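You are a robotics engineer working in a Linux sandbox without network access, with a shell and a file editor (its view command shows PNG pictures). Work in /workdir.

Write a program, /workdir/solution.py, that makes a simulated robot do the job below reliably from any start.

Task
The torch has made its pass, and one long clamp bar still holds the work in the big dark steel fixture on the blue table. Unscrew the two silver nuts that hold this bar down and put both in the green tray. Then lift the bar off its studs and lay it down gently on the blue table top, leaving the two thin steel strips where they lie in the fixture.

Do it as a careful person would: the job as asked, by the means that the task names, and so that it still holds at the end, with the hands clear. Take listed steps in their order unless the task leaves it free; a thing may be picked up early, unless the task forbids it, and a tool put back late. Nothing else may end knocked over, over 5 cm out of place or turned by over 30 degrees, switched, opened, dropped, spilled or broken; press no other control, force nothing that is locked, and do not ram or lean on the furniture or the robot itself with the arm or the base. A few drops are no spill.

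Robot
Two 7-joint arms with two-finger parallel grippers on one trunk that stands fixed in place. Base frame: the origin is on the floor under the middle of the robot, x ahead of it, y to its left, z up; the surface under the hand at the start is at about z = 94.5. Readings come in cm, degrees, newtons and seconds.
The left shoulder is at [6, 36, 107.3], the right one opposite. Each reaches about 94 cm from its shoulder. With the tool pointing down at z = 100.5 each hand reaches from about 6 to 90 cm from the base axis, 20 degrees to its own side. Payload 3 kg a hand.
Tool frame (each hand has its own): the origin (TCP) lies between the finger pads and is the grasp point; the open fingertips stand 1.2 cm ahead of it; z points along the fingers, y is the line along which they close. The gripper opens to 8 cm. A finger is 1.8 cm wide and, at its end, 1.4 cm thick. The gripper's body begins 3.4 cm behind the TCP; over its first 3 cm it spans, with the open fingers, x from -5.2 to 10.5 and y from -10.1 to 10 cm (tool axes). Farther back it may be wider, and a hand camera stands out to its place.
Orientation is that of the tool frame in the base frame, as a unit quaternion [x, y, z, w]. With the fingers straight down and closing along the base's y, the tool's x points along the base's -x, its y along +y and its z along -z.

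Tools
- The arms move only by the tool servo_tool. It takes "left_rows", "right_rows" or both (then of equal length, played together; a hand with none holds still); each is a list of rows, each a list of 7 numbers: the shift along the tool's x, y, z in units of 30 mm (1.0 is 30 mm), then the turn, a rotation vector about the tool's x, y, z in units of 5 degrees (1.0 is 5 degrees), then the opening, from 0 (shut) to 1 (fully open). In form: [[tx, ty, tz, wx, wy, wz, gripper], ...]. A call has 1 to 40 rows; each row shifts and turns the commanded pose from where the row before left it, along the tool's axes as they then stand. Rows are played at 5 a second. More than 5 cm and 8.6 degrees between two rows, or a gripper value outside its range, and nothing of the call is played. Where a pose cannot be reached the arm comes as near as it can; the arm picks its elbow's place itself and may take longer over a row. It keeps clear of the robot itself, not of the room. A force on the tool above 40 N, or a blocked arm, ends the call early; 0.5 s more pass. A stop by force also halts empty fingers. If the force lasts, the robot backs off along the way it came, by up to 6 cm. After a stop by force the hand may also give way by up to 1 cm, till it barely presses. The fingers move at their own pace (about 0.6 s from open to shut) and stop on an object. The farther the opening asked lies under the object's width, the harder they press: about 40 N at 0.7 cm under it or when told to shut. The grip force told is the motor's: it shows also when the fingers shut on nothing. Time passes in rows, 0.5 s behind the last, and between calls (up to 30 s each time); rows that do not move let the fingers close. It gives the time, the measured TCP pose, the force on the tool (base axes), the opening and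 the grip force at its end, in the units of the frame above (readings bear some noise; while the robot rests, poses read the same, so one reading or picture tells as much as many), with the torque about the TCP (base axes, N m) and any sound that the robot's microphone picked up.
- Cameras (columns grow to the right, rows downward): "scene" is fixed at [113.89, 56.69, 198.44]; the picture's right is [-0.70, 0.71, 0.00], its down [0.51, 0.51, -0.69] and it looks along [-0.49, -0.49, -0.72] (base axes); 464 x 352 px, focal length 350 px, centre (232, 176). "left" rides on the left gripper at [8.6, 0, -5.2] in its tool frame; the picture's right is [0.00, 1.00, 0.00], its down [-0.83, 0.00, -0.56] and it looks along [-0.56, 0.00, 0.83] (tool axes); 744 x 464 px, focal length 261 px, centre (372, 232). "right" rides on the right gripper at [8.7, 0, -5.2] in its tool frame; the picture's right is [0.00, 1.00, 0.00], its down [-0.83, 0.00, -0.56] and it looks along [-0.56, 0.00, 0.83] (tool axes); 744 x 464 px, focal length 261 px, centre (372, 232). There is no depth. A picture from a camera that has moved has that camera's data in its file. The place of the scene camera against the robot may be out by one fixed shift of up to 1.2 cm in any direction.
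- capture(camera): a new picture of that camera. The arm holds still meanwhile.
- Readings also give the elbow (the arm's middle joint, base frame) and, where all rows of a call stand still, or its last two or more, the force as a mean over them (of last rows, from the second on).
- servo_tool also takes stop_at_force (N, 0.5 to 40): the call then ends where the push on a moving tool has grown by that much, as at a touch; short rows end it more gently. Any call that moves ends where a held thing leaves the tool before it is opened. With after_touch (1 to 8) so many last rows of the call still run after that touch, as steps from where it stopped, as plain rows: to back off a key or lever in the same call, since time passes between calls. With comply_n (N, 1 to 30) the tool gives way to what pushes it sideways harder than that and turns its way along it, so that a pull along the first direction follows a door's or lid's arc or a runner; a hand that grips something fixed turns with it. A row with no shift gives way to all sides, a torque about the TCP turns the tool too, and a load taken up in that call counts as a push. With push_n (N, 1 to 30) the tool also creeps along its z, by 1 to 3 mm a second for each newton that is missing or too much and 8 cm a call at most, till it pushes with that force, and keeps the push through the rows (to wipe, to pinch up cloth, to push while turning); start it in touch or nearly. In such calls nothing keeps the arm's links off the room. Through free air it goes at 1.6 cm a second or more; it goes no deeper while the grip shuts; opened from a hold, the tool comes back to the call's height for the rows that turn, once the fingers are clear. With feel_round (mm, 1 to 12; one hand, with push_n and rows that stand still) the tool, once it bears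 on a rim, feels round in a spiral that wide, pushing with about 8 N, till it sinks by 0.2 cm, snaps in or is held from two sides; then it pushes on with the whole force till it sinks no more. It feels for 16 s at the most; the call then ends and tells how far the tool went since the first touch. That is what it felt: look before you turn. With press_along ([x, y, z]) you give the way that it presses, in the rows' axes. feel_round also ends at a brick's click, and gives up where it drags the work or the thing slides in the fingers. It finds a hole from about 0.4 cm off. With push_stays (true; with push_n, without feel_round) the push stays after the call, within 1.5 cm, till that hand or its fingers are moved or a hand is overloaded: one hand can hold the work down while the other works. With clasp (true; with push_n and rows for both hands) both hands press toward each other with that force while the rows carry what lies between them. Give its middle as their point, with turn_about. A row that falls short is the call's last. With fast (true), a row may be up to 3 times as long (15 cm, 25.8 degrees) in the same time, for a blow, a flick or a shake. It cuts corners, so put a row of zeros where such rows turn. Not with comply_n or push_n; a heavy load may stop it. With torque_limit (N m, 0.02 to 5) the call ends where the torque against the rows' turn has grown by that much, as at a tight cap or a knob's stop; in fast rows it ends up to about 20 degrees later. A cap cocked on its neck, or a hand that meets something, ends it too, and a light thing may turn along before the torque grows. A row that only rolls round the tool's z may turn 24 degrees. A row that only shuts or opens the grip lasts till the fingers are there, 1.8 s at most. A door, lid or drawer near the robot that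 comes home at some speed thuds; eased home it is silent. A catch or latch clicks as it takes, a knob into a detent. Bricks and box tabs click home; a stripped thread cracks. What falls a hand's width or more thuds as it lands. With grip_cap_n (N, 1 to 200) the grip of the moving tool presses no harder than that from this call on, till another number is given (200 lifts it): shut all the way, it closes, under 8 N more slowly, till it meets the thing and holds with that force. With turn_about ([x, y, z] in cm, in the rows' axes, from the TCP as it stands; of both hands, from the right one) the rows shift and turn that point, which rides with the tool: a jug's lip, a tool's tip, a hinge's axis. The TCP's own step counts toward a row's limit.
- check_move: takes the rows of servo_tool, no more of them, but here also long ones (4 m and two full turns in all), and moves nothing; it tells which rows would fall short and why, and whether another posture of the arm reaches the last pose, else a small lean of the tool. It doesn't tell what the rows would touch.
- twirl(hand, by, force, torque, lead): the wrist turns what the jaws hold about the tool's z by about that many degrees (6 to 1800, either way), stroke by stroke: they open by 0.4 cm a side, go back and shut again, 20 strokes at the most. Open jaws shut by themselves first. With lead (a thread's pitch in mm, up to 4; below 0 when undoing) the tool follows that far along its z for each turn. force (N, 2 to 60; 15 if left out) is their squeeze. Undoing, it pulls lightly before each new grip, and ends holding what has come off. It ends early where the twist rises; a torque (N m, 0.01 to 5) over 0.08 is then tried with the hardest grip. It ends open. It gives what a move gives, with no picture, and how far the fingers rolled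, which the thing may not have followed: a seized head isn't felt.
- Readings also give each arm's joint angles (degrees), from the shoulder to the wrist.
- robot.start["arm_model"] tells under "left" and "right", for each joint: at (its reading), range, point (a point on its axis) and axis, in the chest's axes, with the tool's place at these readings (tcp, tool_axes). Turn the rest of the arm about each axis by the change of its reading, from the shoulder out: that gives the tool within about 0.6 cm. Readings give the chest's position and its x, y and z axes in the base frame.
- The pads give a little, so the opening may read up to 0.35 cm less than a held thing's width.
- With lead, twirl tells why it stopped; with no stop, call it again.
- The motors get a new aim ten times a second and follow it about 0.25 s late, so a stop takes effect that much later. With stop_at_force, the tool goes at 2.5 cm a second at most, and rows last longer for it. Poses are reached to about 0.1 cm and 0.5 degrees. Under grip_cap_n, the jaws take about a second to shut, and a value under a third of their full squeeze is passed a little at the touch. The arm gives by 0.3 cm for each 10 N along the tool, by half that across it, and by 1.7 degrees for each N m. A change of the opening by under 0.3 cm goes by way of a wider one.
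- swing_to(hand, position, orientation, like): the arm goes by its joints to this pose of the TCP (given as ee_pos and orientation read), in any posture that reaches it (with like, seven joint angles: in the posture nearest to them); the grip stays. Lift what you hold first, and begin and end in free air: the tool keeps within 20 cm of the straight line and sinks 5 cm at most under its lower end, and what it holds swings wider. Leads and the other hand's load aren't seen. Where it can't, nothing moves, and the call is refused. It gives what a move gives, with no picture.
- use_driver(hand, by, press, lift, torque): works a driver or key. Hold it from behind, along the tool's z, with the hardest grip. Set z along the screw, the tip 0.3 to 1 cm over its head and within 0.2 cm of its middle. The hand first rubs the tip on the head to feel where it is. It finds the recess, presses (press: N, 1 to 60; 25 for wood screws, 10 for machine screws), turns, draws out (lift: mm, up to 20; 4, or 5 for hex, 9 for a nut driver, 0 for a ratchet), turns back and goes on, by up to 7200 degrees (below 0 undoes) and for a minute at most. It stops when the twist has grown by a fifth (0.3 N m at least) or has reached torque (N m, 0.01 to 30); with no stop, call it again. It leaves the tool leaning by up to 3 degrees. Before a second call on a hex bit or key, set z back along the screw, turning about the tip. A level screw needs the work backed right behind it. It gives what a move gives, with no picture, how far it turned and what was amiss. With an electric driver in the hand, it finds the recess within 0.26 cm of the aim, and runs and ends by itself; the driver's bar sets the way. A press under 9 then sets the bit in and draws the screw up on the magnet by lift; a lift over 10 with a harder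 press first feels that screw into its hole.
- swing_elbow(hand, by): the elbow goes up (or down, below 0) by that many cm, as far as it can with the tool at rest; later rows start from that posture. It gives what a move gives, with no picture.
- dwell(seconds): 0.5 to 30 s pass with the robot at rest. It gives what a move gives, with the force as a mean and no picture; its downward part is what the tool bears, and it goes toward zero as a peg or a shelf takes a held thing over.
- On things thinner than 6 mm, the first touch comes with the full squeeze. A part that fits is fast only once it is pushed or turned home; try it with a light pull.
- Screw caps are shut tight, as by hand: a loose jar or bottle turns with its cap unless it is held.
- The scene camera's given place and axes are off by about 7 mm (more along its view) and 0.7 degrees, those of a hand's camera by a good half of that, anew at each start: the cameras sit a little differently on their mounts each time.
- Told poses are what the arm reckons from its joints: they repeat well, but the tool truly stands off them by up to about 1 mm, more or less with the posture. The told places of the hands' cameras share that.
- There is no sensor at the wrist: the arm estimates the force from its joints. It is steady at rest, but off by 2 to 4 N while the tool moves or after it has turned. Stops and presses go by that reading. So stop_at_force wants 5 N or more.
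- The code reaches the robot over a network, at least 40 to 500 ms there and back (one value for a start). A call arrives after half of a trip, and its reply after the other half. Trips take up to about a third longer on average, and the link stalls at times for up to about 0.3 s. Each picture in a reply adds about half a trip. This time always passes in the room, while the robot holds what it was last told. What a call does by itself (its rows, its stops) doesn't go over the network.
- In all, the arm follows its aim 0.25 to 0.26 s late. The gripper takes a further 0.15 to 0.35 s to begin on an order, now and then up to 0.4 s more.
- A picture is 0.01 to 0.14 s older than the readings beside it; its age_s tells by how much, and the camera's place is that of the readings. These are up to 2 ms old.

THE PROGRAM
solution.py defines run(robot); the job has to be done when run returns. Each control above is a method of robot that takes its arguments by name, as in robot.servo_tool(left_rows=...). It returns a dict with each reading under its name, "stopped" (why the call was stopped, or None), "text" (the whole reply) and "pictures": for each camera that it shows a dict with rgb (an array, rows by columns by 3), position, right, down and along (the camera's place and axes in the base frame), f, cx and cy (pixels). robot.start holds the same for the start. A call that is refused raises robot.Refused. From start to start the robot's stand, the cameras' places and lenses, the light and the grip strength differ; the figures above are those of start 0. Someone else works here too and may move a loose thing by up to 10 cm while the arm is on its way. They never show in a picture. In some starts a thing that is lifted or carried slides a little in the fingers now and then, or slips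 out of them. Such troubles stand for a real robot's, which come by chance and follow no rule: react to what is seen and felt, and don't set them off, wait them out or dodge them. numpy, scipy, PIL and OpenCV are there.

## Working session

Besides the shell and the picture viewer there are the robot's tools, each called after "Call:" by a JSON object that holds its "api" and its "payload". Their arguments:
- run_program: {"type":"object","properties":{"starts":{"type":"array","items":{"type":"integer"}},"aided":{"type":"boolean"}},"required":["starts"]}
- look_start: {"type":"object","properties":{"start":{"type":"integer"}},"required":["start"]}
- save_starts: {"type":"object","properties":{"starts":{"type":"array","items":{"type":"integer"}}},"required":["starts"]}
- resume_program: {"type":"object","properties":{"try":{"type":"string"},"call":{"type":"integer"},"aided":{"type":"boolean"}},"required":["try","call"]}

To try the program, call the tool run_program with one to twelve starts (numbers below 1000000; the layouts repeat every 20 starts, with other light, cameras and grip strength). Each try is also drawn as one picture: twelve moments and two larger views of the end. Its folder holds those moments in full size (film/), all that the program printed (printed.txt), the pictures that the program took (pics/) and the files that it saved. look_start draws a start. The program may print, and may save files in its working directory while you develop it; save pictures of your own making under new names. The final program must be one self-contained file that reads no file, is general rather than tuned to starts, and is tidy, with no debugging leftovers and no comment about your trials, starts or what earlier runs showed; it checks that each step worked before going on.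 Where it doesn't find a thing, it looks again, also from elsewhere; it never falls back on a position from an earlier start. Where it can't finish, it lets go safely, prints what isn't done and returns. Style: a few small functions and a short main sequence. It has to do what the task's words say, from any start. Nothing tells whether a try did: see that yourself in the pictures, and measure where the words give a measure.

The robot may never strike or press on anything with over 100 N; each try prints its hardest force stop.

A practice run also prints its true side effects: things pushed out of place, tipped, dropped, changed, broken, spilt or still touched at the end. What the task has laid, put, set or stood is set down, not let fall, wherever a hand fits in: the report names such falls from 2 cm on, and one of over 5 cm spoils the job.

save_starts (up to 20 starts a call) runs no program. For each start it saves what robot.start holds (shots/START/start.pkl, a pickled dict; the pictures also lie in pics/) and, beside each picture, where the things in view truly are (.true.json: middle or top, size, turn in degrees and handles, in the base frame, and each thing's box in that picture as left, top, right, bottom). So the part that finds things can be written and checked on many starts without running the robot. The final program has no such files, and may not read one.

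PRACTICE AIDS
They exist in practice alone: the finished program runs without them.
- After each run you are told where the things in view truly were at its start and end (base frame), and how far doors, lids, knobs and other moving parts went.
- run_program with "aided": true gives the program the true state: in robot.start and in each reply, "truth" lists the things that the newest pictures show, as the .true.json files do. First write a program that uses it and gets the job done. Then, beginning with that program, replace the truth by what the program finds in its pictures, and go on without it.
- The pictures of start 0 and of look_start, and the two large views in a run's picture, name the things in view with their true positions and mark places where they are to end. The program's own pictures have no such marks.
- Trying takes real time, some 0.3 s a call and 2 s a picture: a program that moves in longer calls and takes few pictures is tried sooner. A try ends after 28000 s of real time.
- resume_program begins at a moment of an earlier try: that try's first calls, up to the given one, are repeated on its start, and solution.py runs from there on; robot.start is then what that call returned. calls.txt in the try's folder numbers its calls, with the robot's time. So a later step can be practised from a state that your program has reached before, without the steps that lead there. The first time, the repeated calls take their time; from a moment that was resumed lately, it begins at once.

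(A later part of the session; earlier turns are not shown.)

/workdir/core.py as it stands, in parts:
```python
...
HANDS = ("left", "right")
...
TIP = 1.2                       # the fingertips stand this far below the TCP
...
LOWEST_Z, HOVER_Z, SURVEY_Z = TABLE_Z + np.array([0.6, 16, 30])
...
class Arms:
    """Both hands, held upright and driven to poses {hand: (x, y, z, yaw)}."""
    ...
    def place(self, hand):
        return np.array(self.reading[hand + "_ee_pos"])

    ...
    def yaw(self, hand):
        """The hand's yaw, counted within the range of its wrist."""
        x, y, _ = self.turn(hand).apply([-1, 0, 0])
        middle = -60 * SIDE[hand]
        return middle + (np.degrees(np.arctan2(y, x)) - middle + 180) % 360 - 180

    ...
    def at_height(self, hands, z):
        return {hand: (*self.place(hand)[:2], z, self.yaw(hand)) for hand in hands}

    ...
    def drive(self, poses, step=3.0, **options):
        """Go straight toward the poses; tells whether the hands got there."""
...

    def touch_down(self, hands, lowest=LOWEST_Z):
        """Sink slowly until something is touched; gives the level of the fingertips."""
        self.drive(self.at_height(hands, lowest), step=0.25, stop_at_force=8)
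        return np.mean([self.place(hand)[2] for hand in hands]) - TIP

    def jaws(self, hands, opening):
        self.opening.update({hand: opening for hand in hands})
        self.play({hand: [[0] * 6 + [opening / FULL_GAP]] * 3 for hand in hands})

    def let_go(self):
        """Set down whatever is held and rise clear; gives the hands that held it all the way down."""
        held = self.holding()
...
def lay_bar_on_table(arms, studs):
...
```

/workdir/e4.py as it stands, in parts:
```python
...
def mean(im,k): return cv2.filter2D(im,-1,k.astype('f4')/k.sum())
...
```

```bash
cd /workdir && for s in 26 29; do echo == $s; grep -n -i -B3 -A3 "stop\|force" runs/013_start$s/log.txt | grep -v cap | cut -c1-330 | grep -i -B2 -A2 "40" | head -40; done
```

```text
== 26
38-28 servo r t33 [57.73, -18.2, 110.51] -60 F[2.5, -0.4, -2.2] gap 5.5 0  
39-29 servo r t35 [57.62, -18.14, 101.98] -60 F[3.4, 1.4, -2.4] gap 5.5 0  
40:30 servo r t38 [57.69, -18.12, 99.53] -60 F[-1.7, 0.2, 2.5] gap 5.5 0 T stopped in row 12 (right hand): the force on the tool changed by as much as was asked; the commanded pose now lies on the row's line, as far along as the tool got
41-31 servo r t39 [57.57, -18.11, 99.85] -60 F[-1.2, 0.4, 0.7] gap 5.5 0  
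42-32 servo r t41 [57.62, -18.05, 99.92] -60 F[0.6, 0.9, 0.5] gap 2.33 38  
--
47-37 twirl r t313 [57.64, -18.08, 101.78] -151 F[-2.1, -1.5, 4.9] gap 3.63 0  fingers rolled: -880.0 | strokes: 6
48-38 twirl r t388 [57.63, -18.09, 102.33] -151 F[-2.7, -2.3, 5.8] gap 3.63 0  fingers rolled: -900.0 | strokes: 6
49:39 twirl r t406 [57.64, -18.08, 102.93] -151 F[-1.8, 0.2, 4.9] gap 2.33 38  fingers rolled: -180.0 | strokes: 2 | stopped: it has come off its thread and is still held
50-40 servo r t407 [57.62, -18.08, 103.3] -151 F[-2.0, -0.2, 4.1] gap 2.33 38  
51-41 servo r t408 [51.67, -18.1, 103.27] -151 F[-2.5, -0.8, 5.5] gap 2.33 38  
52-42 servo r t408 [51.69, -18.08, 101.5] -151 F[-2.5, -1.1, 7.0] gap 2.33 38  
53-43 servo r t415 [45.38, -47.34, 101.3] 0 F[-1.3, -1.4, 2.7] gap 2.33 38  
55:45 servo r t420 [45.46, -47.4, 96.64] -0 F[0.3, 1.4, 0.6] gap 2.33 38 T stopped in row 21 (right hand): the force on the tool changed by as much as was asked; the commanded pose now lies on the row's line, as far along as the tool got
--
138:115 servo r t896 [57.69, -12.39, 98.22] 90 F[0.8, -1.1, 0.1] gap 7.96 0 T stopped in row 25 (right hand): the force on the tool changed by as much as was asked; the commanded pose now lies on the row's line, as far along as the tool got
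139-116 servo r t896 [57.61, -12.33, 98.35] 90 F[1.9, -0.5, -0.4] gap 7.96 0  
140-117 servo l t898 [57.8, 13.61, 98.41] -90 F[0.7, -0.6, 0.0] gap 7.0 38  
141-117 servo r t898 [57.63, -12.34, 98.35] 90 F[-0.6, 1.3, -0.2] gap 7.0 38  
--
--
152-123 servo l t911 [38.21, 13.54, 96.06] -90 F[-3.6, -10.4, -11.1] gap 7.0 39  
153-123 servo r t911 [38.2, -12.32, 96.06] 90 F[-0.9, 7.7, -8.9] gap 7.0 38  
154:124 servo l t912 [38.26, 13.56, 95.83] -90 F[-1.2, -1.2, 1.7] gap 8.01 0  stops so far: 1, the hardest at 40 N | stopped in row 1 (left hand): the force on the tool passed its limit at 40 N (the readings are from after the stop); the commanded pose is now the measured one
155:124 servo r t912 [38.18, -12.34, 95.99] 90 F[-1.5, -2.7, 0.7] gap 8.01 0  stops so far: 1, the hardest at 40 N | stopped in row 1 (left hand): the force on the tool passed its limit at 40 N (the readings are from after the stop); the commanded pose is now the measured one
156:125 servo l t914 [38.24, 13.6, 110.43] -90 F[-1.0, -2.0, -0.7] gap 8.01 0  stops so far: 1, the hardest at 40 N
157:125 servo r t914 [38.17, -12.28, 110.44] 90 F[-1.1, -0.7, 0.6] gap 8.01 0  stops so far: 1, the hardest at 40 N
158:126 servo l t915 [38.25, 13.61, 110.38] -90 F[-0.8, -1.3, 0.2] gap 8.01 0  stops so far: 1, the hardest at 40 N
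159:126 servo r t915 [38.19, -12.3, 110.44] 90 F[-1.9, -0.5, 0.5] gap 8.01 0  stops so far: 1, the hardest at 40 N
160:127 servo l t916 [38.24, 13.62, 112.54] -90 F[-2.3, -1.6, -1.5] gap 8.01 0  stops so far: 1, the hardest at 40 N
161:127 servo r t916 [38.17, -12.29, 112.54] 90 F[-1.1, -1.8, 0.1] gap 8.01 0  stops so far: 1, the hardest at 40 N
162:128 servo l t917 [38.23, 13.61, 112.53] -90 F[-2.5, -1.9, -1.2] gap 8.01 0  stops so far: 1, the hardest at 40 N
163:128 servo r t917 [38.15, -12.29, 112.5] 90 F[-1.0, -2.4, 0.6] gap 8.01 0  stops so far: 1, the hardest at 40 N
166:131 servo l t920 [38.2, 13.63, 112.54] -90 F[-2.2, -0.8, -0.3] gap 0.0 26  stops so far: 1, the hardest at 40 N
167:131 servo r t920 [38.22, -12.36, 112.41] 90 F[-2.3, -1.4, 1.3] gap 0.0 30  stops so far: 1, the hardest at 40 N
168:132 servo l t921 [38.18, 13.71, 103.68] -90 F[-2.1, -0.3, 1.3] gap 0.0 26  stops so far: 1, the hardest at 40 N
169:132 servo r t921 [38.19, -12.29, 103.77] 90 F[-1.9, -2.4, 1.3] gap 0.0 29  stops so far: 1, the hardest at 40 N
170:133 servo l t928 [38.17, 13.74, 96.77] -90 F[-0.2, 0.2, 1.0] gap 0.0 26 T stops so far: 1, the hardest at 40 N | stopped in row 30 (left hand): the force on the tool changed by as much as was asked; the commanded pose now lies on the row's line, as far along as the tool got
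171:133 servo r t928 [38.25, -12.24, 96.8] 90 F[0.3, 1.6, -1.7] gap 0.0 29 T stops so far: 1, the hardest at 40 N | stopped in row 30 (left hand): the force on the tool changed by as much as was asked; the commanded pose now lies on the row's line, as far along as the tool got
172:134 servo l t929 [38.25, 13.74, 112.45] -90 F[0.3, -1.7, -1.1] gap 0.0 27  stops so far: 1, the hardest at 40 N
== 29
38-28 servo r t40 [57.66, -17.93, 110.44] -60 F[1.0, 0.6, -1.1] gap 5.49 0  
39-29 servo r t42 [57.45, -17.95, 101.93] -60 F[0.9, -0.1, -1.0] gap 5.49 0  
40:30 servo r t45 [57.5, -17.97, 99.55] -60 F[-0.4, 0.9, 0.2] gap 5.49 0 T stopped in row 13 (right hand): the force on the tool changed by as much as was asked; the commanded pose now lies on the row's line, as far along as the tool got
41-31 servo r t46 [57.56, -18.06, 99.85] -60 F[-0.5, 1.3, -1.3] gap 5.49 0  
42-32 servo r t48 [57.6, -18.04, 99.85] -60 F[1.4, 2.0, -0.9] gap 2.33 37  
--
48-38 twirl r t385 [57.56, -18.01, 102.09] -159 F[-2.0, -0.3, 1.4] gap 3.63 0  fingers rolled: -900.0 | strokes: 6
49:39 twirl r t417 [57.57, -17.98, 102.69] -160 F[-2.6, -0.5, 1.4] gap 2.33 37  fingers rolled: -360.0 | strokes: 3 | stopped: it has come off its thread and is still held
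50-40 servo r t418 [57.56, -17.98, 103.17] -160 F[-2.7, -0.2, 1.1] gap 2.33 37  
51-41 servo r t419 [51.53, -18.02, 103.11] -160 F[-1.0, 0.0, 2.2] gap 2.33 37  
52-42 servo r t420 [51.56, -17.94, 101.19] -160 F[-1.9, 0.2, 0.9] gap 2.33 36  
--
138-115 servo l t927 [57.68, 13.75, 98.4] -90 F[0.3, -1.7, -0.4] gap 8.0 0  
139:116 servo r t933 [57.54, -12.12, 98.22] 90 F[-0.5, -0.2, 0.3] gap 8.0 0 T stopped in row 25 (right hand): the force on the tool changed by as much as was asked; the commanded pose now lies on the row's line, as far along as the tool got
140-117 servo r t934 [57.59, -12.22, 98.33] 90 F[-0.5, -0.1, 0.3] gap 8.0 0  
141-118 servo l t936 [57.65, 13.76, 98.41] -90 F[-1.3, -0.8, -0.4] gap 6.97 37  
142-118 servo r t936 [57.58, -12.21, 98.33] 90 F[-0.3, -0.2, 0.7] gap 6.97 37  
--
153-124 servo l t952 [37.67, 13.75, 96.16] -90 F[-0.8, 0.5, -7.5] gap 6.97 37  
154-124 servo r t952 [37.63, -12.21, 95.83] 90 F[2.0, -0.7, -11.3] gap 6.97 37  
155:125 servo l t953 [37.72, 13.72, 96.17] -90 F[0.2, -0.2, 1.1] gap 8.0 0  stops so far: 1, the hardest at 40 N | stopped in row 1 (right hand): the force on the tool passed its limit at 40 N (the readings are from after the stop); the commanded pose is now the measured one
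156:125 servo r t953 [37.71, -12.21, 95.77] 90 F[0.9, 0.3, -0.8] gap 7.41 0  stops so far: 1, the hardest at 40 N | stopped in row 1 (right hand): the force on the tool passed its limit at 40 N (the readings are from after the stop); the commanded pose is now the measured one
157:126 servo l t955 [37.74, 13.67, 110.39] -90 F[-0.8, -0.9, 1.2] gap 8.0 0  stops so far: 1, the hardest at 40 N
158:126 servo r t955 [37.65, -12.15, 110.44] 90 F[-0.2, -0.4, -0.2] gap 8.0 0  stops so far: 1, the hardest at 40 N
159:127 servo l t957 [37.69, 13.73, 110.4] -90 F[-1.1, -1.1, 1.8] gap 8.0 0  stops so far: 1, the hardest at 40 N
160:127 servo r t957 [37.64, -12.15, 110.45] 90 F[-0.5, -0.1, -0.4] gap 8.0 0  stops so far: 1, the hardest at 40 N
161:128 servo l t958 [37.71, 13.72, 112.44] -90 F[-1.6, -0.4, -0.1] gap 8.0 0  stops so far: 1, the hardest at 40 N
162:128 servo r t958 [37.69, -12.16, 112.55] 90 F[0.8, 0.2, -0.7] gap 8.0 0  stops so far: 1, the hardest at 40 N
163:129 servo l t959 [37.71, 13.73, 112.57] -90 F[-0.7, -0.5, 0.6] gap 8.0 0  stops so far: 1, the hardest at 40 N
164:129 servo r t959 [37.7, -12.25, 112.5] 90 F[0.3, -0.1, 0.3] gap 8.0 0  stops so far: 1, the hardest at 40 N
167:132 servo l t964 [37.72, 13.73, 112.56] -90 F[-0.7, -0.5, 1.1] gap 0.0 28  stops so far: 1, the hardest at 40 N
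168:132 servo r t964 [37.72, -12.25, 112.48] 90 F[0.1, 0.3, 0.4] gap 0.0 29  stops so far: 1, the hardest at 40 N
169:133 servo l t965 [37.64, 13.81, 103.7] -90 F[-1.0, -1.3, 1.0] gap 0.0 29  stops so far: 1, the hardest at 40 N
170:133 servo r t965 [37.49, -12.2, 103.66] 90 F[0.9, 0.4, 1.0] gap 0.0 29  stops so far: 1, the hardest at 40 N
171:134 servo l t972 [37.7, 13.78, 96.77] -90 F[-0.1, 2.4, 1.5] gap 0.0 29 T stops so far: 1, the hardest at 40 N | stopped in row 30 (left hand): the force on the tool changed by as much as was asked; the commanded pose now lies on the row's line, as far along as the tool got
172:134 servo r t972 [37.58, -12.24, 96.92] 90 F[-0.9, -0.7, -1.2] gap 0.0 28 T stops so far: 1, the hardest at 40 N | stopped in row 30 (left hand): the force on the tool changed by as much as was asked; the commanded pose now lies on the row's line, as far along as the tool got
173:135 servo l t974 [37.69, 13.75, 112.47] -90 F[-0.1, 1.7, -0.4] gap 0.0 28  stops so far: 1, the hardest at 40 N
174:135 servo r t974 [37.55, -12.23, 112.53] 90 F[-1.5, 0.6, -1.5] gap 0.0 29  stops so far: 1, the hardest at 40 N
```

View /workdir/runs/013_start24/film.png

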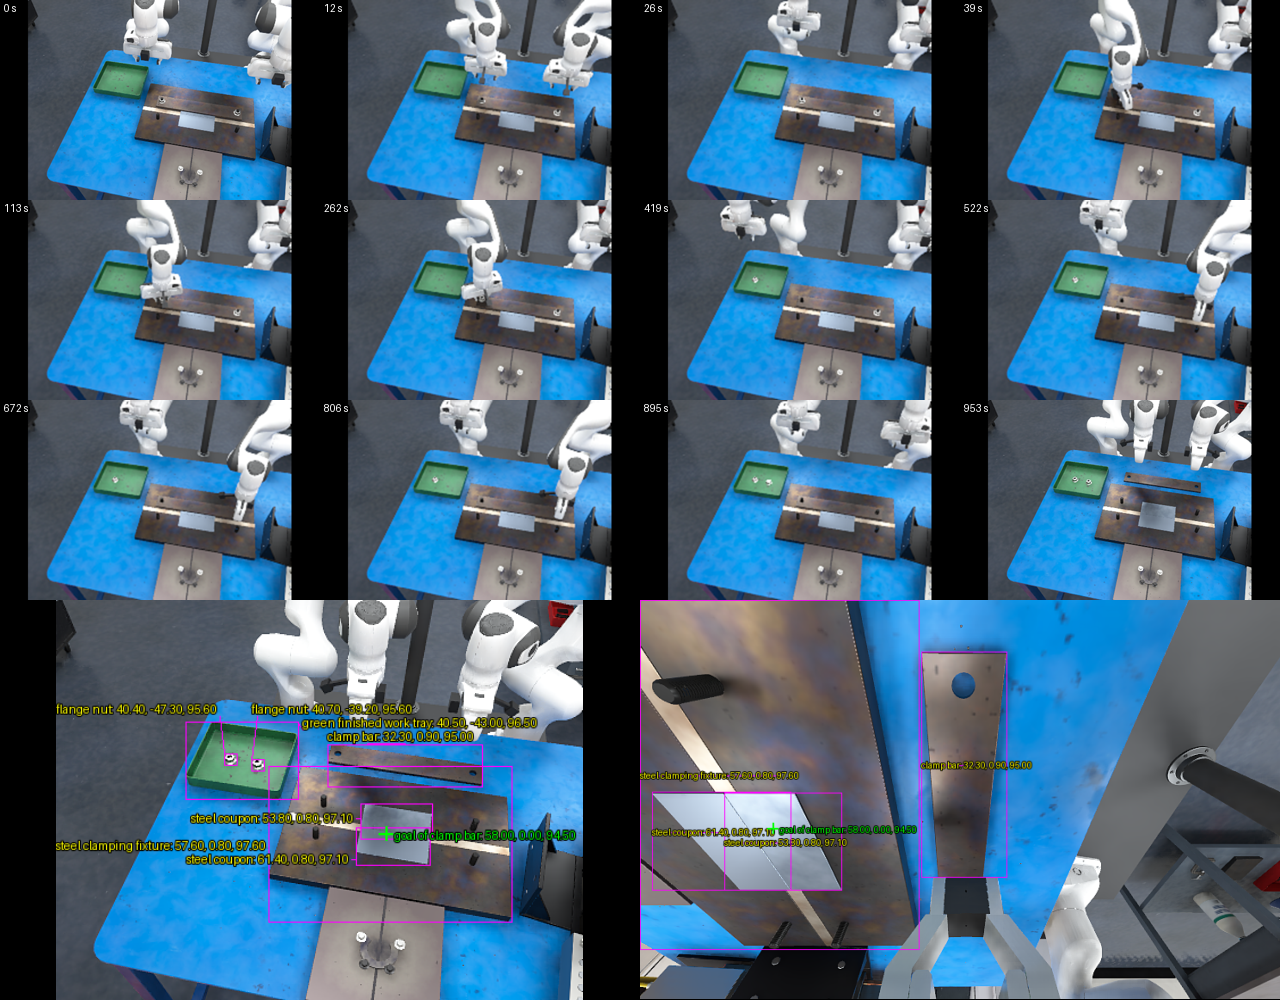

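```bash
cd /workdir && for s in 26 29 25 27 28 30 31; do echo == $s; grep -v cap runs/013_start$s/log.txt | cut -c1-130 | tail -32 | head -16; done
```

```text
== 26
117 servo l t898 [57.8, 13.61, 98.41] -90 F[0.7, -0.6, 0.0] gap 7.0 38  
117 servo r t898 [57.63, -12.34, 98.35] 90 F[-0.6, 1.3, -0.2] gap 7.0 38  
118 servo l t899 [57.79, 13.62, 102.65] -90 F[0.0, -1.4, -14.0] gap 7.0 38  
118 servo r t899 [57.62, -12.35, 102.77] 90 F[1.3, 2.2, -11.0] gap 7.0 38  
119 servo l t901 [51.79, 13.57, 102.77] -90 F[1.3, -2.0, -13.4] gap 7.0 38  
119 servo r t901 [51.7, -12.37, 102.8] 90 F[2.1, 2.2, -9.0] gap 7.0 38  
120 servo l t903 [51.7, 13.54, 99.12] -90 F[-2.7, -4.3, -10.1] gap 7.0 38  
120 servo r t903 [51.43, -12.38, 99.12] 90 F[3.3, 4.8, -11.9] gap 7.0 38  
121 servo l t906 [38.28, 13.57, 99.12] -90 F[0.0, -6.0, -12.1] gap 7.0 38  
121 servo r t906 [38.3, -12.29, 99.01] 90 F[3.9, 8.0, -12.3] gap 7.0 38  
122 servo l t910 [38.2, 13.52, 96.02] -90 F[-3.6, -4.7, -11.1] gap 7.0 38 T stopped in row 15 (right hand): the force on the tool 
122 servo r t910 [38.21, -12.34, 96.05] 90 F[-0.7, 2.6, -8.5] gap 7.0 38 T stopped in row 15 (right hand): the force on the tool c
123 servo l t911 [38.21, 13.54, 96.06] -90 F[-3.6, -10.4, -11.1] gap 7.0 39  
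123 servo r t911 [38.2, -12.32, 96.06] 90 F[-0.9, 7.7, -8.9] gap 7.0 38  
124 servo l t912 [38.26, 13.56, 95.83] -90 F[-1.2, -1.2, 1.7] gap 8.01 0  stops so far: 1, the hardest at 40 N | stopped in row 1 
124 servo r t912 [38.18, -12.34, 95.99] 90 F[-1.5, -2.7, 0.7] gap 8.01 0  stops so far: 1, the hardest at 40 N | stopped in row 1 
== 29
118 servo l t936 [57.65, 13.76, 98.41] -90 F[-1.3, -0.8, -0.4] gap 6.97 37  
118 servo r t936 [57.58, -12.21, 98.33] 90 F[-0.3, -0.2, 0.7] gap 6.97 37  
119 servo l t938 [57.73, 13.8, 102.86] -90 F[0.7, 0.1, -12.2] gap 6.97 37  
119 servo r t938 [57.66, -12.18, 102.85] 90 F[0.9, -0.5, -11.2] gap 6.97 37  
120 servo l t941 [51.56, 13.72, 102.59] -90 F[1.2, -0.9, -13.0] gap 6.97 37  
120 servo r t941 [51.47, -12.27, 102.72] 90 F[1.7, -1.3, -10.6] gap 6.97 37  
121 servo l t943 [51.57, 13.78, 99.12] -90 F[-0.7, -1.5, -11.4] gap 6.97 37  
121 servo r t943 [51.49, -12.19, 99.12] 90 F[1.1, 1.3, -10.5] gap 6.97 37  
122 servo l t947 [37.65, 13.77, 98.94] -90 F[1.0, 1.2, -13.7] gap 6.97 37  
122 servo r t947 [37.62, -12.25, 99.04] 90 F[0.1, -1.8, -10.3] gap 6.97 37  
123 servo l t950 [37.69, 13.74, 96.16] -90 F[-0.2, -1.8, -9.2] gap 6.97 37 T stopped in row 14 (left hand): the force on the tool 
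123 servo r t950 [37.67, -12.22, 95.84] 90 F[1.1, 0.6, -11.0] gap 6.97 38 T stopped in row 14 (left hand): the force on the tool c
124 servo l t952 [37.67, 13.75, 96.16] -90 F[-0.8, 0.5, -7.5] gap 6.97 37  
124 servo r t952 [37.63, -12.21, 95.83] 90 F[2.0, -0.7, -11.3] gap 6.97 37  
125 servo l t953 [37.72, 13.72, 96.17] -90 F[0.2, -0.2, 1.1] gap 8.0 0  stops so far: 1, the hardest at 40 N | stopped in row 1 (r
125 servo r t953 [37.71, -12.21, 95.77] 90 F[0.9, 0.3, -0.8] gap 7.41 0  stops so far: 1, the hardest at 40 N | stopped in row 1 (
== 25
118 servo l t914 [57.62, 18.84, 98.35] -90 F[-1.2, 1.3, 0.0] gap 7.0 28  
118 servo r t914 [57.63, -7.09, 98.41] 90 F[0.5, -0.4, 0.1] gap 7.0 27  
119 servo l t916 [57.61, 18.85, 102.7] -90 F[-0.8, -0.7, -12.4] gap 7.0 28  
119 servo r t916 [57.65, -7.09, 102.72] 90 F[2.2, 2.2, -11.9] gap 7.0 28  
120 servo l t918 [51.6, 18.85, 102.83] -90 F[0.6, -0.5, -12.8] gap 7.0 28  
120 servo r t918 [51.59, -7.09, 102.82] 90 F[1.3, 1.6, -10.3] gap 7.0 28  
121 servo l t920 [51.65, 18.79, 98.96] -90 F[-0.7, -1.6, -10.7] gap 7.0 28  
121 servo r t920 [51.6, -7.15, 98.98] 90 F[0.0, 2.5, -10.8] gap 7.0 28  
122 servo l t924 [37.49, 18.84, 99.09] -90 F[1.5, -3.4, -12.7] gap 7.0 28  
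122 servo r t924 [37.73, -7.1, 99.07] 90 F[0.4, 4.2, -11.0] gap 7.0 28  
123 servo l t927 [37.55, 18.85, 95.74] -90 F[-0.2, 0.0, -10.3] gap 7.0 28 T stopped in row 15 (left hand): the force on the tool c
123 servo r t927 [37.7, -7.09, 95.76] 90 F[1.6, 0.9, -7.2] gap 7.0 28 T stopped in row 15 (left hand): the force on the tool chang
124 servo l t929 [37.54, 18.85, 95.74] -90 F[-0.2, 0.0, -11.4] gap 7.0 29  
124 servo r t929 [37.69, -7.08, 95.76] 90 F[0.7, 0.3, -8.6] gap 7.0 28  
125 servo l t930 [37.56, 18.86, 95.75] -90 F[-0.7, -0.1, -0.2] gap 8.01 0  
125 servo r t930 [37.66, -7.16, 95.75] 90 F[1.3, -0.4, 0.9] gap 8.01 0  
== 27
108 servo l t888 [52.6, 13.76, 98.38] -90 F[-1.7, -0.8, -0.6] gap 7.0 20  
108 servo r t888 [52.56, -12.08, 98.3] 90 F[-0.9, 1.3, -0.6] gap 7.0 20  
109 servo l t889 [52.65, 13.78, 102.68] -90 F[-0.5, -0.3, -13.6] gap 7.0 20  
109 servo r t889 [52.54, -12.07, 102.77] 90 F[0.3, 2.3, -12.1] gap 7.0 20  
110 servo l t891 [46.63, 13.74, 102.79] -90 F[0.9, -1.6, -11.8] gap 7.0 20  
110 servo r t891 [46.61, -12.1, 102.83] 90 F[0.0, 2.9, -12.0] gap 7.0 20  
111 servo l t893 [46.58, 13.71, 99.02] -90 F[-0.5, -0.6, -11.8] gap 7.0 20  
111 servo r t893 [46.57, -12.11, 98.91] 90 F[-0.2, 2.6, -12.1] gap 7.0 19  
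112 servo l t897 [32.71, 13.78, 99.15] -90 F[2.1, 1.1, -10.6] gap 7.0 20  
112 servo r t897 [32.69, -12.04, 99.08] 90 F[-2.0, -0.1, -11.8] gap 7.0 20  
113 servo l t901 [32.65, 13.87, 95.76] -90 F[3.0, 1.0, -10.1] gap 7.0 20 T stopped in row 17 (left hand): the force on the tool ch
113 servo r t901 [32.67, -11.96, 95.71] 90 F[-4.5, 1.0, -8.9] gap 7.0 20 T stopped in row 17 (left hand): the force on the tool ch
114 servo l t902 [32.67, 13.86, 95.76] -90 F[3.3, -0.2, -10.0] gap 7.0 20  
114 servo r t902 [32.64, -11.97, 95.7] 90 F[-4.8, 0.4, -9.4] gap 7.0 20  
115 servo l t904 [32.63, 13.79, 95.73] -90 F[0.7, -0.9, -0.1] gap 7.99 0  
115 servo r t904 [32.72, -11.96, 95.7] 89 F[-2.2, 0.3, 1.1] gap 7.99 0  
== 28
117 servo l t893 [57.59, 18.82, 98.35] -90 F[-1.1, 1.3, 0.2] gap 6.99 30  
117 servo r t893 [57.69, -7.24, 98.37] 90 F[0.8, 0.5, -1.2] gap 6.99 30  
118 servo l t894 [57.65, 18.86, 102.73] -90 F[-0.6, 0.0, -12.3] gap 6.99 30  
118 servo r t894 [57.69, -7.22, 102.81] 90 F[-1.4, 1.0, -11.8] gap 6.99 30  
119 servo l t896 [51.57, 18.78, 102.71] -90 F[0.6, 0.4, -10.3] gap 6.99 30  
119 servo r t896 [51.68, -7.31, 102.73] 90 F[-1.8, -0.5, -12.0] gap 6.99 30  
120 servo l t898 [51.63, 18.89, 99.06] -90 F[2.3, 1.4, -9.5] gap 6.99 30  
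120 servo r t898 [51.7, -7.17, 98.97] 90 F[-2.9, 1.1, -11.1] gap 6.99 30  
121 servo l t902 [37.58, 18.88, 99.1] -90 F[6.2, -0.3, -11.8] gap 6.99 30  
121 servo r t902 [37.61, -7.22, 99.04] 90 F[-2.6, 2.6, -11.2] gap 6.99 30  
122 servo l t906 [37.47, 18.87, 95.72] -90 F[-1.7, -0.4, -6.4] gap 6.99 30 T stopped in row 16 (right hand): the force on the tool
122 servo r t906 [37.59, -7.17, 95.74] 90 F[-2.0, 0.0, -10.2] gap 6.99 30 T stopped in row 16 (right hand): the force on the tool 
123 servo l t907 [37.5, 18.84, 95.72] -90 F[-0.6, -0.8, -9.7] gap 6.99 30  
123 servo r t907 [37.59, -7.2, 95.74] 90 F[-3.4, 2.3, -8.8] gap 6.99 30  
124 servo l t909 [37.44, 18.83, 95.75] -90 F[-3.0, -0.4, 1.3] gap 8.0 0  
124 servo r t909 [37.58, -7.19, 95.75] 90 F[-0.3, -0.3, 0.7] gap 8.0 0  
== 30
108 servo l t892 [52.61, 13.8, 98.35] -90 F[-0.6, -1.7, 0.2] gap 7.0 24  
108 servo r t892 [52.53, -12.16, 98.3] 90 F[-0.2, -0.8, -1.0] gap 7.0 24  
109 servo l t894 [52.68, 13.83, 102.71] -90 F[0.6, -2.2, -11.3] gap 7.0 24  
109 servo r t894 [52.54, -12.18, 102.8] 90 F[1.3, 0.5, -12.6] gap 7.0 24  
110 servo l t896 [46.56, 13.78, 102.76] -90 F[2.7, 2.6, -11.4] gap 6.99 24  
110 servo r t896 [46.47, -12.23, 102.75] 90 F[-0.6, -2.3, -10.6] gap 7.0 24  
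111 servo l t898 [46.51, 13.79, 99.07] -90 F[1.4, 1.4, -10.4] gap 7.0 24  
111 servo r t898 [46.38, -12.19, 98.96] 90 F[-2.2, -3.0, -9.6] gap 6.99 24  
112 servo l t901 [32.27, 13.94, 99.12] -90 F[1.6, 2.9, -9.2] gap 6.99 24  
112 servo r t901 [32.22, -12.1, 99.1] 90 F[-0.6, -4.2, -11.7] gap 6.99 24  
113 servo l t905 [32.2, 13.93, 95.74] -90 F[4.2, 3.8, -11.0] gap 7.0 24 T stopped in row 16 (right hand): the force on the tool ch
113 servo r t905 [32.17, -12.09, 95.68] 90 F[-4.3, -2.0, -8.3] gap 7.0 24 T stopped in row 16 (right hand): the force on the tool 
114 servo l t907 [32.21, 13.93, 95.74] -90 F[3.0, 1.5, -10.1] gap 6.99 24  
114 servo r t907 [32.17, -12.09, 95.68] 90 F[-4.7, -2.0, -8.4] gap 6.99 24  
115 servo l t908 [32.22, 13.83, 95.73] -91 F[1.0, 2.7, -0.2] gap 8.01 0  
115 servo r t908 [32.24, -12.0, 95.72] 90 F[-1.5, 0.3, 2.8] gap 7.99 0  
== 31
118 servo l t912 [57.54, 18.86, 98.38] -90 F[-0.4, 1.1, 0.2] gap 6.98 40  
118 servo r t912 [57.6, -7.28, 98.36] 90 F[-1.0, -1.4, 0.2] gap 6.98 40  
119 servo l t913 [57.54, 18.82, 102.68] -90 F[-1.4, 0.0, -10.7] gap 6.98 40  
119 servo r t913 [57.62, -7.29, 102.77] 90 F[0.5, -1.3, -12.5] gap 6.98 40  
120 servo l t915 [51.47, 18.9, 102.76] -90 F[1.0, -0.8, -10.3] gap 6.98 40  
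120 servo r t915 [51.49, -7.23, 102.78] 90 F[-0.5, 1.1, -12.7] gap 6.98 40  
121 servo l t917 [51.43, 18.9, 99.1] -90 F[0.9, -1.2, -9.8] gap 6.98 40  
121 servo r t917 [51.52, -7.25, 99.02] 90 F[-2.8, 0.8, -10.4] gap 6.98 40  
122 servo l t921 [37.58, 19.06, 99.04] -90 F[1.3, -2.6, -10.0] gap 6.98 40  
122 servo r t921 [37.62, -7.23, 99.09] 90 F[-0.4, 3.7, -12.0] gap 6.98 40  
123 servo l t924 [37.6, 18.96, 96.33] -90 F[1.6, -1.8, -11.4] gap 6.98 40 T stopped in row 13 (left hand): the force on the tool c
123 servo r t924 [37.59, -7.32, 96.23] 90 F[-3.0, 1.0, -11.5] gap 6.98 40 T stopped in row 13 (left hand): the force on the tool c
124 servo l t925 [37.6, 19.01, 96.31] -90 F[2.7, -3.3, -11.4] gap 6.98 40  
124 servo r t925 [37.61, -7.27, 96.23] 90 F[-4.0, 2.3, -10.4] gap 6.98 40  
125 servo l t927 [37.61, 19.0, 96.33] -90 F[0.0, -0.2, -1.4] gap 7.99 0  
125 servo r t927 [37.61, -7.27, 96.3] 90 F[-1.3, -1.5, 0.0] gap 7.99 0  
```

```bash
cd /workdir && for s in 25 26 27 28 29 30 31; do echo == $s; grep -A1 -B1 -m1 "twirl r" runs/013_start$s/log.txt | cut -c1-130;  grep -B1 -m1 "twirl l" runs/013_start$s/log.txt | cut -c1-130; grep "come off" runs/013_start$s/log.txt | cut -c1-130; done; tail -5 runs/013_start26/calls.txt
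```

```text
== 25
33 servo r t50 [57.54, -13.08, 99.88] 60 F[-3.1, -1.2, -0.9] gap 2.35 29  
34 twirl r t116 [57.6, -13.03, 100.34] -110 F[-2.8, 3.6, -1.7] gap 3.64 0  fingers rolled: -910.0 | strokes: 6
35 twirl r t178 [57.59, -12.99, 100.79] -109 F[-0.4, 3.4, -1.7] gap 3.75 0  fingers rolled: -720.0 | strokes: 5
67 servo l t462 [57.58, 24.54, 99.86] 60 F[-2.6, 0.3, 0.3] gap 2.35 28  
68 twirl l t523 [57.63, 24.69, 100.3] 80 F[-2.1, 5.4, 0.0] gap 3.75 0  fingers rolled: -740.0 | strokes: 5
39 twirl r t410 [57.54, -13.02, 102.93] -142 F[-1.4, 3.1, -2.8] gap 2.35 28  fingers rolled: -360.0 | strokes: 3 | stopped: it has
73 twirl l t832 [57.53, 24.6, 102.89] 81 F[-2.9, 6.8, -0.9] gap 2.35 27  fingers rolled: -360.0 | strokes: 3 | stopped: it has com
== 26
33 servo r t47 [57.63, -18.08, 99.91] 60 F[-1.6, 0.0, 3.7] gap 2.33 38  
34 twirl r t113 [57.63, -18.01, 100.36] -109 F[-1.4, -1.3, 6.0] gap 3.74 0  fingers rolled: -910.0 | strokes: 6
35 twirl r t175 [57.61, -18.08, 100.78] -128 F[-2.1, -1.7, 4.1] gap 3.74 0  fingers rolled: -710.0 | strokes: 5
67 servo l t454 [57.73, 19.69, 99.91] 60 F[4.2, 3.9, 1.5] gap 2.33 38  
68 twirl l t529 [57.71, 19.7, 100.43] 70 F[0.6, -1.7, -0.8] gap 3.74 0  fingers rolled: -910.0 | strokes: 6
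39 twirl r t406 [57.64, -18.08, 102.93] -151 F[-1.8, 0.2, 4.9] gap 2.33 38  fingers rolled: -180.0 | strokes: 2 | stopped: it has 
72 twirl l t817 [57.65, 19.62, 102.78] 81 F[0.8, -1.1, -0.9] gap 2.33 38  fingers rolled: -900.0 | strokes: 6 | stopped: it has co
== 27
29 servo r t43 [52.56, -18.12, 99.77] 60 F[0.0, 1.4, 2.7] gap 2.51 20  
30 twirl r t108 [52.55, -18.08, 100.35] -160 F[2.8, 1.9, 4.5] gap 3.76 0  fingers rolled: -860.0 | strokes: 6
31 twirl r t182 [52.57, -18.09, 100.85] -160 F[3.2, 1.3, 4.9] gap 3.76 0  fingers rolled: -900.0 | strokes: 6
58 servo l t451 [52.58, 19.52, 99.9] 60 F[-2.5, -8.5, -4.8] gap 2.38 20  
59 twirl l t526 [52.61, 19.63, 100.45] 79 F[-2.3, -5.8, -4.0] gap 3.76 0  fingers rolled: -920.0 | strokes: 6
34 twirl r t406 [52.55, -18.07, 102.79] -150 F[3.0, 1.3, 3.3] gap 2.34 20  fingers rolled: -900.0 | strokes: 6 | stopped: it has c
63 twirl l t809 [52.57, 19.61, 102.8] 81 F[-1.4, -7.5, -6.3] gap 2.38 20  fingers rolled: -720.0 | strokes: 5 | stopped: it has co
== 28
33 servo r t48 [57.61, -13.02, 99.85] 60 F[1.2, 1.9, 0.9] gap 2.34 30  
34 twirl r t113 [57.58, -13.05, 100.33] -109 F[0.6, -1.2, 2.0] gap 3.65 0  fingers rolled: -910.0 | strokes: 6
35 twirl r t189 [57.54, -13.1, 100.88] -109 F[1.1, -1.3, 1.3] gap 3.74 0  fingers rolled: -900.0 | strokes: 6
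67 servo l t456 [57.63, 24.59, 99.86] 60 F[-3.8, 0.7, 0.0] gap 2.34 30  
68 twirl l t531 [57.61, 24.61, 100.37] 79 F[-2.4, 0.4, -0.7] gap 3.74 0  fingers rolled: -920.0 | strokes: 6
39 twirl r t406 [57.57, -13.04, 102.8] -143 F[1.5, -2.1, 1.7] gap 2.34 31  fingers rolled: -160.0 | strokes: 2 | stopped: it has c
72 twirl l t816 [57.61, 24.57, 102.75] 80 F[-2.5, -0.5, -2.1] gap 2.36 30  fingers rolled: -900.0 | strokes: 6 | stopped: it has c
== 29
33 servo r t54 [57.61, -17.96, 99.89] 60 F[2.0, 2.4, 1.0] gap 2.33 37  
34 twirl r t121 [57.6, -17.96, 100.46] -130 F[-2.3, -0.5, 1.2] gap 3.72 0  fingers rolled: -900.0 | strokes: 6
35 twirl r t183 [57.57, -18.0, 100.81] -149 F[-2.3, -0.8, 0.8] gap 3.63 0  fingers rolled: -700.0 | strokes: 5
67 servo l t474 [57.63, 19.48, 99.95] 60 F[4.3, -0.9, 0.0] gap 2.33 37  
68 twirl l t549 [57.62, 19.47, 100.48] 70 F[-1.5, 0.5, -1.7] gap 3.72 0  fingers rolled: -910.0 | strokes: 6
39 twirl r t417 [57.57, -17.98, 102.69] -160 F[-2.6, -0.5, 1.4] gap 2.33 37  fingers rolled: -360.0 | strokes: 3 | stopped: it has
73 twirl l t845 [57.61, 19.55, 102.88] 80 F[0.0, 1.2, -1.3] gap 2.33 37  fingers rolled: -360.0 | strokes: 3 | stopped: it has com
== 30
29 servo r t46 [52.54, -17.94, 99.76] 60 F[8.7, 6.3, -1.0] gap 2.36 24  
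30 twirl r t112 [52.58, -17.94, 100.35] -159 F[6.7, 7.1, -0.4] gap 3.76 0  fingers rolled: -860.0 | strokes: 6
31 twirl r t187 [52.5, -17.93, 100.81] -159 F[6.5, 6.0, -1.5] gap 3.76 0  fingers rolled: -900.0 | strokes: 6
58 servo l t446 [52.57, 19.55, 99.88] 60 F[5.2, 1.9, -0.8] gap 2.35 24  
59 twirl l t521 [52.59, 19.58, 100.54] 80 F[2.3, 1.3, -1.3] gap 3.76 0  fingers rolled: -920.0 | strokes: 6
34 twirl r t399 [52.55, -17.88, 102.71] -149 F[5.8, 6.4, -1.3] gap 2.35 24  fingers rolled: -900.0 | strokes: 6 | stopped: it has 
63 twirl l t808 [52.61, 19.58, 102.96] 81 F[3.2, 0.0, -4.0] gap 2.35 24  fingers rolled: -720.0 | strokes: 5 | stopped: it has com
== 31
33 servo r t50 [57.56, -12.97, 99.87] 60 F[4.8, -0.3, 0.7] gap 2.32 40  
34 twirl r t116 [57.55, -12.98, 100.5] -110 F[3.3, -1.0, 2.2] gap 3.64 0  fingers rolled: -910.0 | strokes: 6
35 twirl r t191 [57.53, -13.0, 101.03] -108 F[3.1, -2.0, 1.3] gap 3.73 0  fingers rolled: -900.0 | strokes: 6
67 servo l t459 [57.64, 24.59, 99.93] 60 F[0.6, 2.1, 0.1] gap 2.32 40  
68 twirl l t522 [57.65, 24.64, 100.35] 80 F[-4.1, 4.4, 0.3] gap 3.73 0  fingers rolled: -740.0 | strokes: 5
39 twirl r t408 [57.46, -13.03, 103.04] -144 F[2.5, -1.8, 1.3] gap 2.32 40  fingers rolled: -160.0 | strokes: 2 | stopped: it has 
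73 twirl l t829 [57.61, 24.6, 102.87] 81 F[-5.1, 5.2, -0.5] gap 2.32 40  fingers rolled: -720.0 | strokes: 5 | stopped: it has com
130 917.3 s capture
131 919.9 s servo_tool
132 921.0 s servo_tool
133 927.5 s servo_tool
134 929.2 s servo_tool
```

```bash
cd /workdir && python - <<'E'
s=open('core.py').read()
old=s[s.index('    def touch_down(self'):s.index('    def jaws(self')]
new='''    def touch_down(self, hands, lowest=LOWEST_Z):
        """Sink slowly until something is touched twice at one height; gives the level of the fingertips."""
        level = np.inf
        for _ in range(6):
            self.drive(self.at_height(hands, lowest), step=0.25, stop_at_force=8)
            before, level = level, np.mean([self.place(hand)[2] for hand in hands]) - TIP
            if before - level < 0.2:
                break
        return level

'''
s=s.replace(old,new)
open('core.py','w').write(s)
E
grep -n "" runs/013_start27/log.txt | grep -v "cap" | cut -c1-110 | sed -n '100,125p'; sed -n 96,104p runs/013_start27/calls.txt;  grep -v cap runs/013_start31/log.txt | cut -c1-110 | grep -E "^(10[3-9]|11[0-3]) "
```

```text
126:107 servo r t886 [52.57, -12.09, 98.3] 90 F[-0.3, 1.1, -0.4] gap 7.99 0  
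127:108 servo l t888 [52.6, 13.76, 98.38] -90 F[-1.7, -0.8, -0.6] gap 7.0 20  
128:108 servo r t888 [52.56, -12.08, 98.3] 90 F[-0.9, 1.3, -0.6] gap 7.0 20  
129:109 servo l t889 [52.65, 13.78, 102.68] -90 F[-0.5, -0.3, -13.6] gap 7.0 20  
130:109 servo r t889 [52.54, -12.07, 102.77] 90 F[0.3, 2.3, -12.1] gap 7.0 20  
131:110 servo l t891 [46.63, 13.74, 102.79] -90 F[0.9, -1.6, -11.8] gap 7.0 20  
132:110 servo r t891 [46.61, -12.1, 102.83] 90 F[0.0, 2.9, -12.0] gap 7.0 20  
133:111 servo l t893 [46.58, 13.71, 99.02] -90 F[-0.5, -0.6, -11.8] gap 7.0 20  
134:111 servo r t893 [46.57, -12.11, 98.91] 90 F[-0.2, 2.6, -12.1] gap 7.0 19  
135:112 servo l t897 [32.71, 13.78, 99.15] -90 F[2.1, 1.1, -10.6] gap 7.0 20  
136:112 servo r t897 [32.69, -12.04, 99.08] 90 F[-2.0, -0.1, -11.8] gap 7.0 20  
137:113 servo l t901 [32.65, 13.87, 95.76] -90 F[3.0, 1.0, -10.1] gap 7.0 20 T stopped in row 17 (left hand): 
138:113 servo r t901 [32.67, -11.96, 95.71] 90 F[-4.5, 1.0, -8.9] gap 7.0 20 T stopped in row 17 (left hand): 
139:114 servo l t902 [32.67, 13.86, 95.76] -90 F[3.3, -0.2, -10.0] gap 7.0 20  
140:114 servo r t902 [32.64, -11.97, 95.7] 90 F[-4.8, 0.4, -9.4] gap 7.0 20  
141:115 servo l t904 [32.63, 13.79, 95.73] -90 F[0.7, -0.9, -0.1] gap 7.99 0  
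142:115 servo r t904 [32.72, -11.96, 95.7] 89 F[-2.2, 0.3, 1.1] gap 7.99 0  
143:116 servo l t905 [32.66, 13.86, 110.47] -90 F[-1.3, -0.7, -0.8] gap 7.99 0  
144:116 servo r t905 [32.61, -12.04, 110.52] 89 F[-1.3, 0.4, -0.8] gap 7.99 0  
145:117 servo l t906 [32.67, 13.85, 110.47] -90 F[-0.6, -0.3, 0.1] gap 7.99 0  
146:117 servo r t906 [32.65, -12.05, 110.5] 89 F[-0.9, 0.7, -0.3] gap 7.99 0  
147:118 servo l t907 [32.68, 13.86, 112.54] -90 F[-0.9, -0.8, -0.8] gap 7.99 0  
148:118 servo r t907 [32.67, -12.07, 112.53] 89 F[-0.5, 0.9, -1.0] gap 7.99 0  
149:119 servo l t908 [32.66, 13.86, 112.51] -90 F[-0.1, -0.1, -1.0] gap 7.99 0  
150:119 servo r t908 [32.67, -12.06, 112.53] 90 F[-1.5, 1.2, 0.2] gap 7.99 0  
153:122 servo l t911 [32.65, 13.86, 112.51] -90 F[-0.2, -0.2, -0.5] gap 0.0 15  
96 865.2 s capture
97 866.3 s servo_tool
98 867.1 s servo_tool
99 867.2 s capture
100 867.4 s capture
101 870.8 s servo_tool
102 872.0 s servo_tool
103 873.2 s servo_tool
104 878.8 s servo_tool
103 servo l t884 [31.98, 32.07, 124.54] -0 F[-2.0, 0.7, -1.0] gap 4.34 0  
103 servo r t884 [44.7, -33.68, 124.45] 0 F[0.2, -0.8, 0.3] gap 4.66 0  
104 servo l t887 [32.0, 23.93, 124.47] -0 F[-0.8, 1.2, -0.3] gap 4.34 0  
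104 servo r t887 [32.09, -23.97, 124.55] 0 F[0.4, -0.8, 0.2] gap 4.66 0  
107 servo l t888 [32.01, 23.93, 124.47] -0 F[-0.6, 1.3, -0.3] gap 4.34 0  
107 servo r t888 [32.1, -23.95, 124.44] 0 F[0.4, -1.0, 0.8] gap 4.66 0  
108 servo l t889 [32.05, 24.06, 124.44] -0 F[-1.2, 1.4, -0.4] gap 4.34 0  
108 servo r t889 [32.0, -24.0, 124.56] -0 F[1.0, -0.7, 0.9] gap 4.66 0  
111 servo l t893 [57.45, 18.88, 112.5] -90 F[2.6, -3.0, -0.1] gap 7.99 0  
111 servo r t893 [57.29, -7.03, 112.52] 90 F[2.0, -1.7, 2.7] gap 7.96 0  
112 servo l t895 [57.52, 18.77, 103.7] -90 F[2.0, -4.2, -0.8] gap 7.99 0  
112 servo r t895 [57.56, -7.23, 103.73] 90 F[0.6, -0.7, 2.1] gap 7.96 0  
113 servo l t897 [57.52, 18.77, 103.72] -90 F[2.0, -4.2, -1.2] gap 7.99 0  
113 servo r t897 [57.6, -7.32, 103.74] 90 F[0.4, -0.3, 2.0] gap 7.96 0  
```

```bash
cd /workdir && cat > t_bar.py <<'E'


# ---- practice: self-made drops of the bar
def run(robot):
    arms = Arms(robot)
    studs = {"left": np.array([SX, SY + 18.8]), "right": np.array([SX, SY - 18.8])}
    plain = arms.carry
    todo = list(DROPS)
    def carry(poses, step):
        if not todo:
            return plain(poses, step)
        leg, part, who = todo.pop(0)
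        leg = min(leg, len(poses) - 1)
        if not plain(poses[:leg], step):
            return False
        arms.drive({h: np.array([*arms.place(h), arms.yaw(h)]) * (1 - part) + part * poses[leg][h] for h in HANDS}, step)
        robot.f.write(f'## drop {who}\n')
        arms.jaws(who, 7.6); arms.jaws(who, 0)
        return False
    arms.carry = carry
    try:
        lay_bar_on_table(arms, studs)
        print('finished')
    except (Failed, robot.Refused) as problem:
        arms.let_go()
        print('Not done', problem)
E
cat > mk.sh <<'E'
#!/bin/bash
# mk.sh SX SY DROPS
( cat core.py; echo; echo "L, R, B = ['left'], ['right'], ['left','right']"; echo "SX, SY, DROPS = $1, $2, $3"; cat t_bar.py shim.py ) > solution.py
E
chmod +x mk.sh; ./mk.sh 52.6 0.8 "[(0,0.5,L)]"; python -c "import solution"
```

```text
(no output)
```

Call:
{"api": "resume_program", "payload": {"try": "runs/013_start27", "call": 100}}

```text
start 27: the program ran to its end; ended at 968 s after 61 calls; force stops 2, the hardest at 40 N; side effects: none; picture: runs/014_start27/film.png
truly, at the start (base frame, cm): steel clamping fixture middle [57.6, 0.8, 97.6], turned -90.0 degrees; clamp bar middle [52.6, 0.8, 97.8], turned -90.0 degrees; blue table top [58.0, 0.0, 94.5], turned -90.0 degrees; steel coupon middle [53.8, 0.8, 97.1], turned -90.0 degrees; steel coupon middle [61.4, 0.8, 97.1], turned -90.0 degrees; red weld button middle [75.9, 47.6, 108.8], slid to -0.0 (shut 0.0, open 0.5); cover glass drawer middle [59.0, 51.4, 104.7], slid to -0.0 (shut 0.0, open 8.2); flange nut middle [52.6, 19.6, 99.0], turned -90.0 degrees; flange nut middle [52.6, -18.0, 99.0], turned -90.0 degrees; laser welding torch middle [82.9, 53.3, 105.8], turned -99.0 degrees; jig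 bolt middle [86.2, -3.3, 97.4], turned -90.0 degrees
truly, at the end (base frame, cm): steel clamping fixture middle [57.6, 0.8, 97.6], turned -90.0 degrees; clamp bar middle [32.1, 0.5, 95.0], turned -90.0 degrees; blue table top [58.0, 0.0, 94.5], turned -90.0 degrees; steel coupon middle [53.8, 0.8, 97.1], turned -90.0 degrees; steel coupon middle [61.4, 0.8, 97.1], turned -90.0 degrees; flange nut middle [40.2, -39.1, 95.6], turned -43.0 degrees; green finished work tray middle [40.5, -43.0, 96.5], turned -90.0 degrees; flange nut middle [40.0, -47.1, 95.6], turned -30.0 degrees
truly, parts that move: red weld button slides from 0 (shut) to 5 (open) mm: -0 at the start, -0 to -0 on the way, -0 at the end; cover glass drawer slides from 0 (shut) to 82 (open) mm: -0 at the start, -0 to -0 on the way, -0 at the end
Looking again: the bar slipped or was held up on its way
Looking again: the bar slipped or was held up on its way
finished
```

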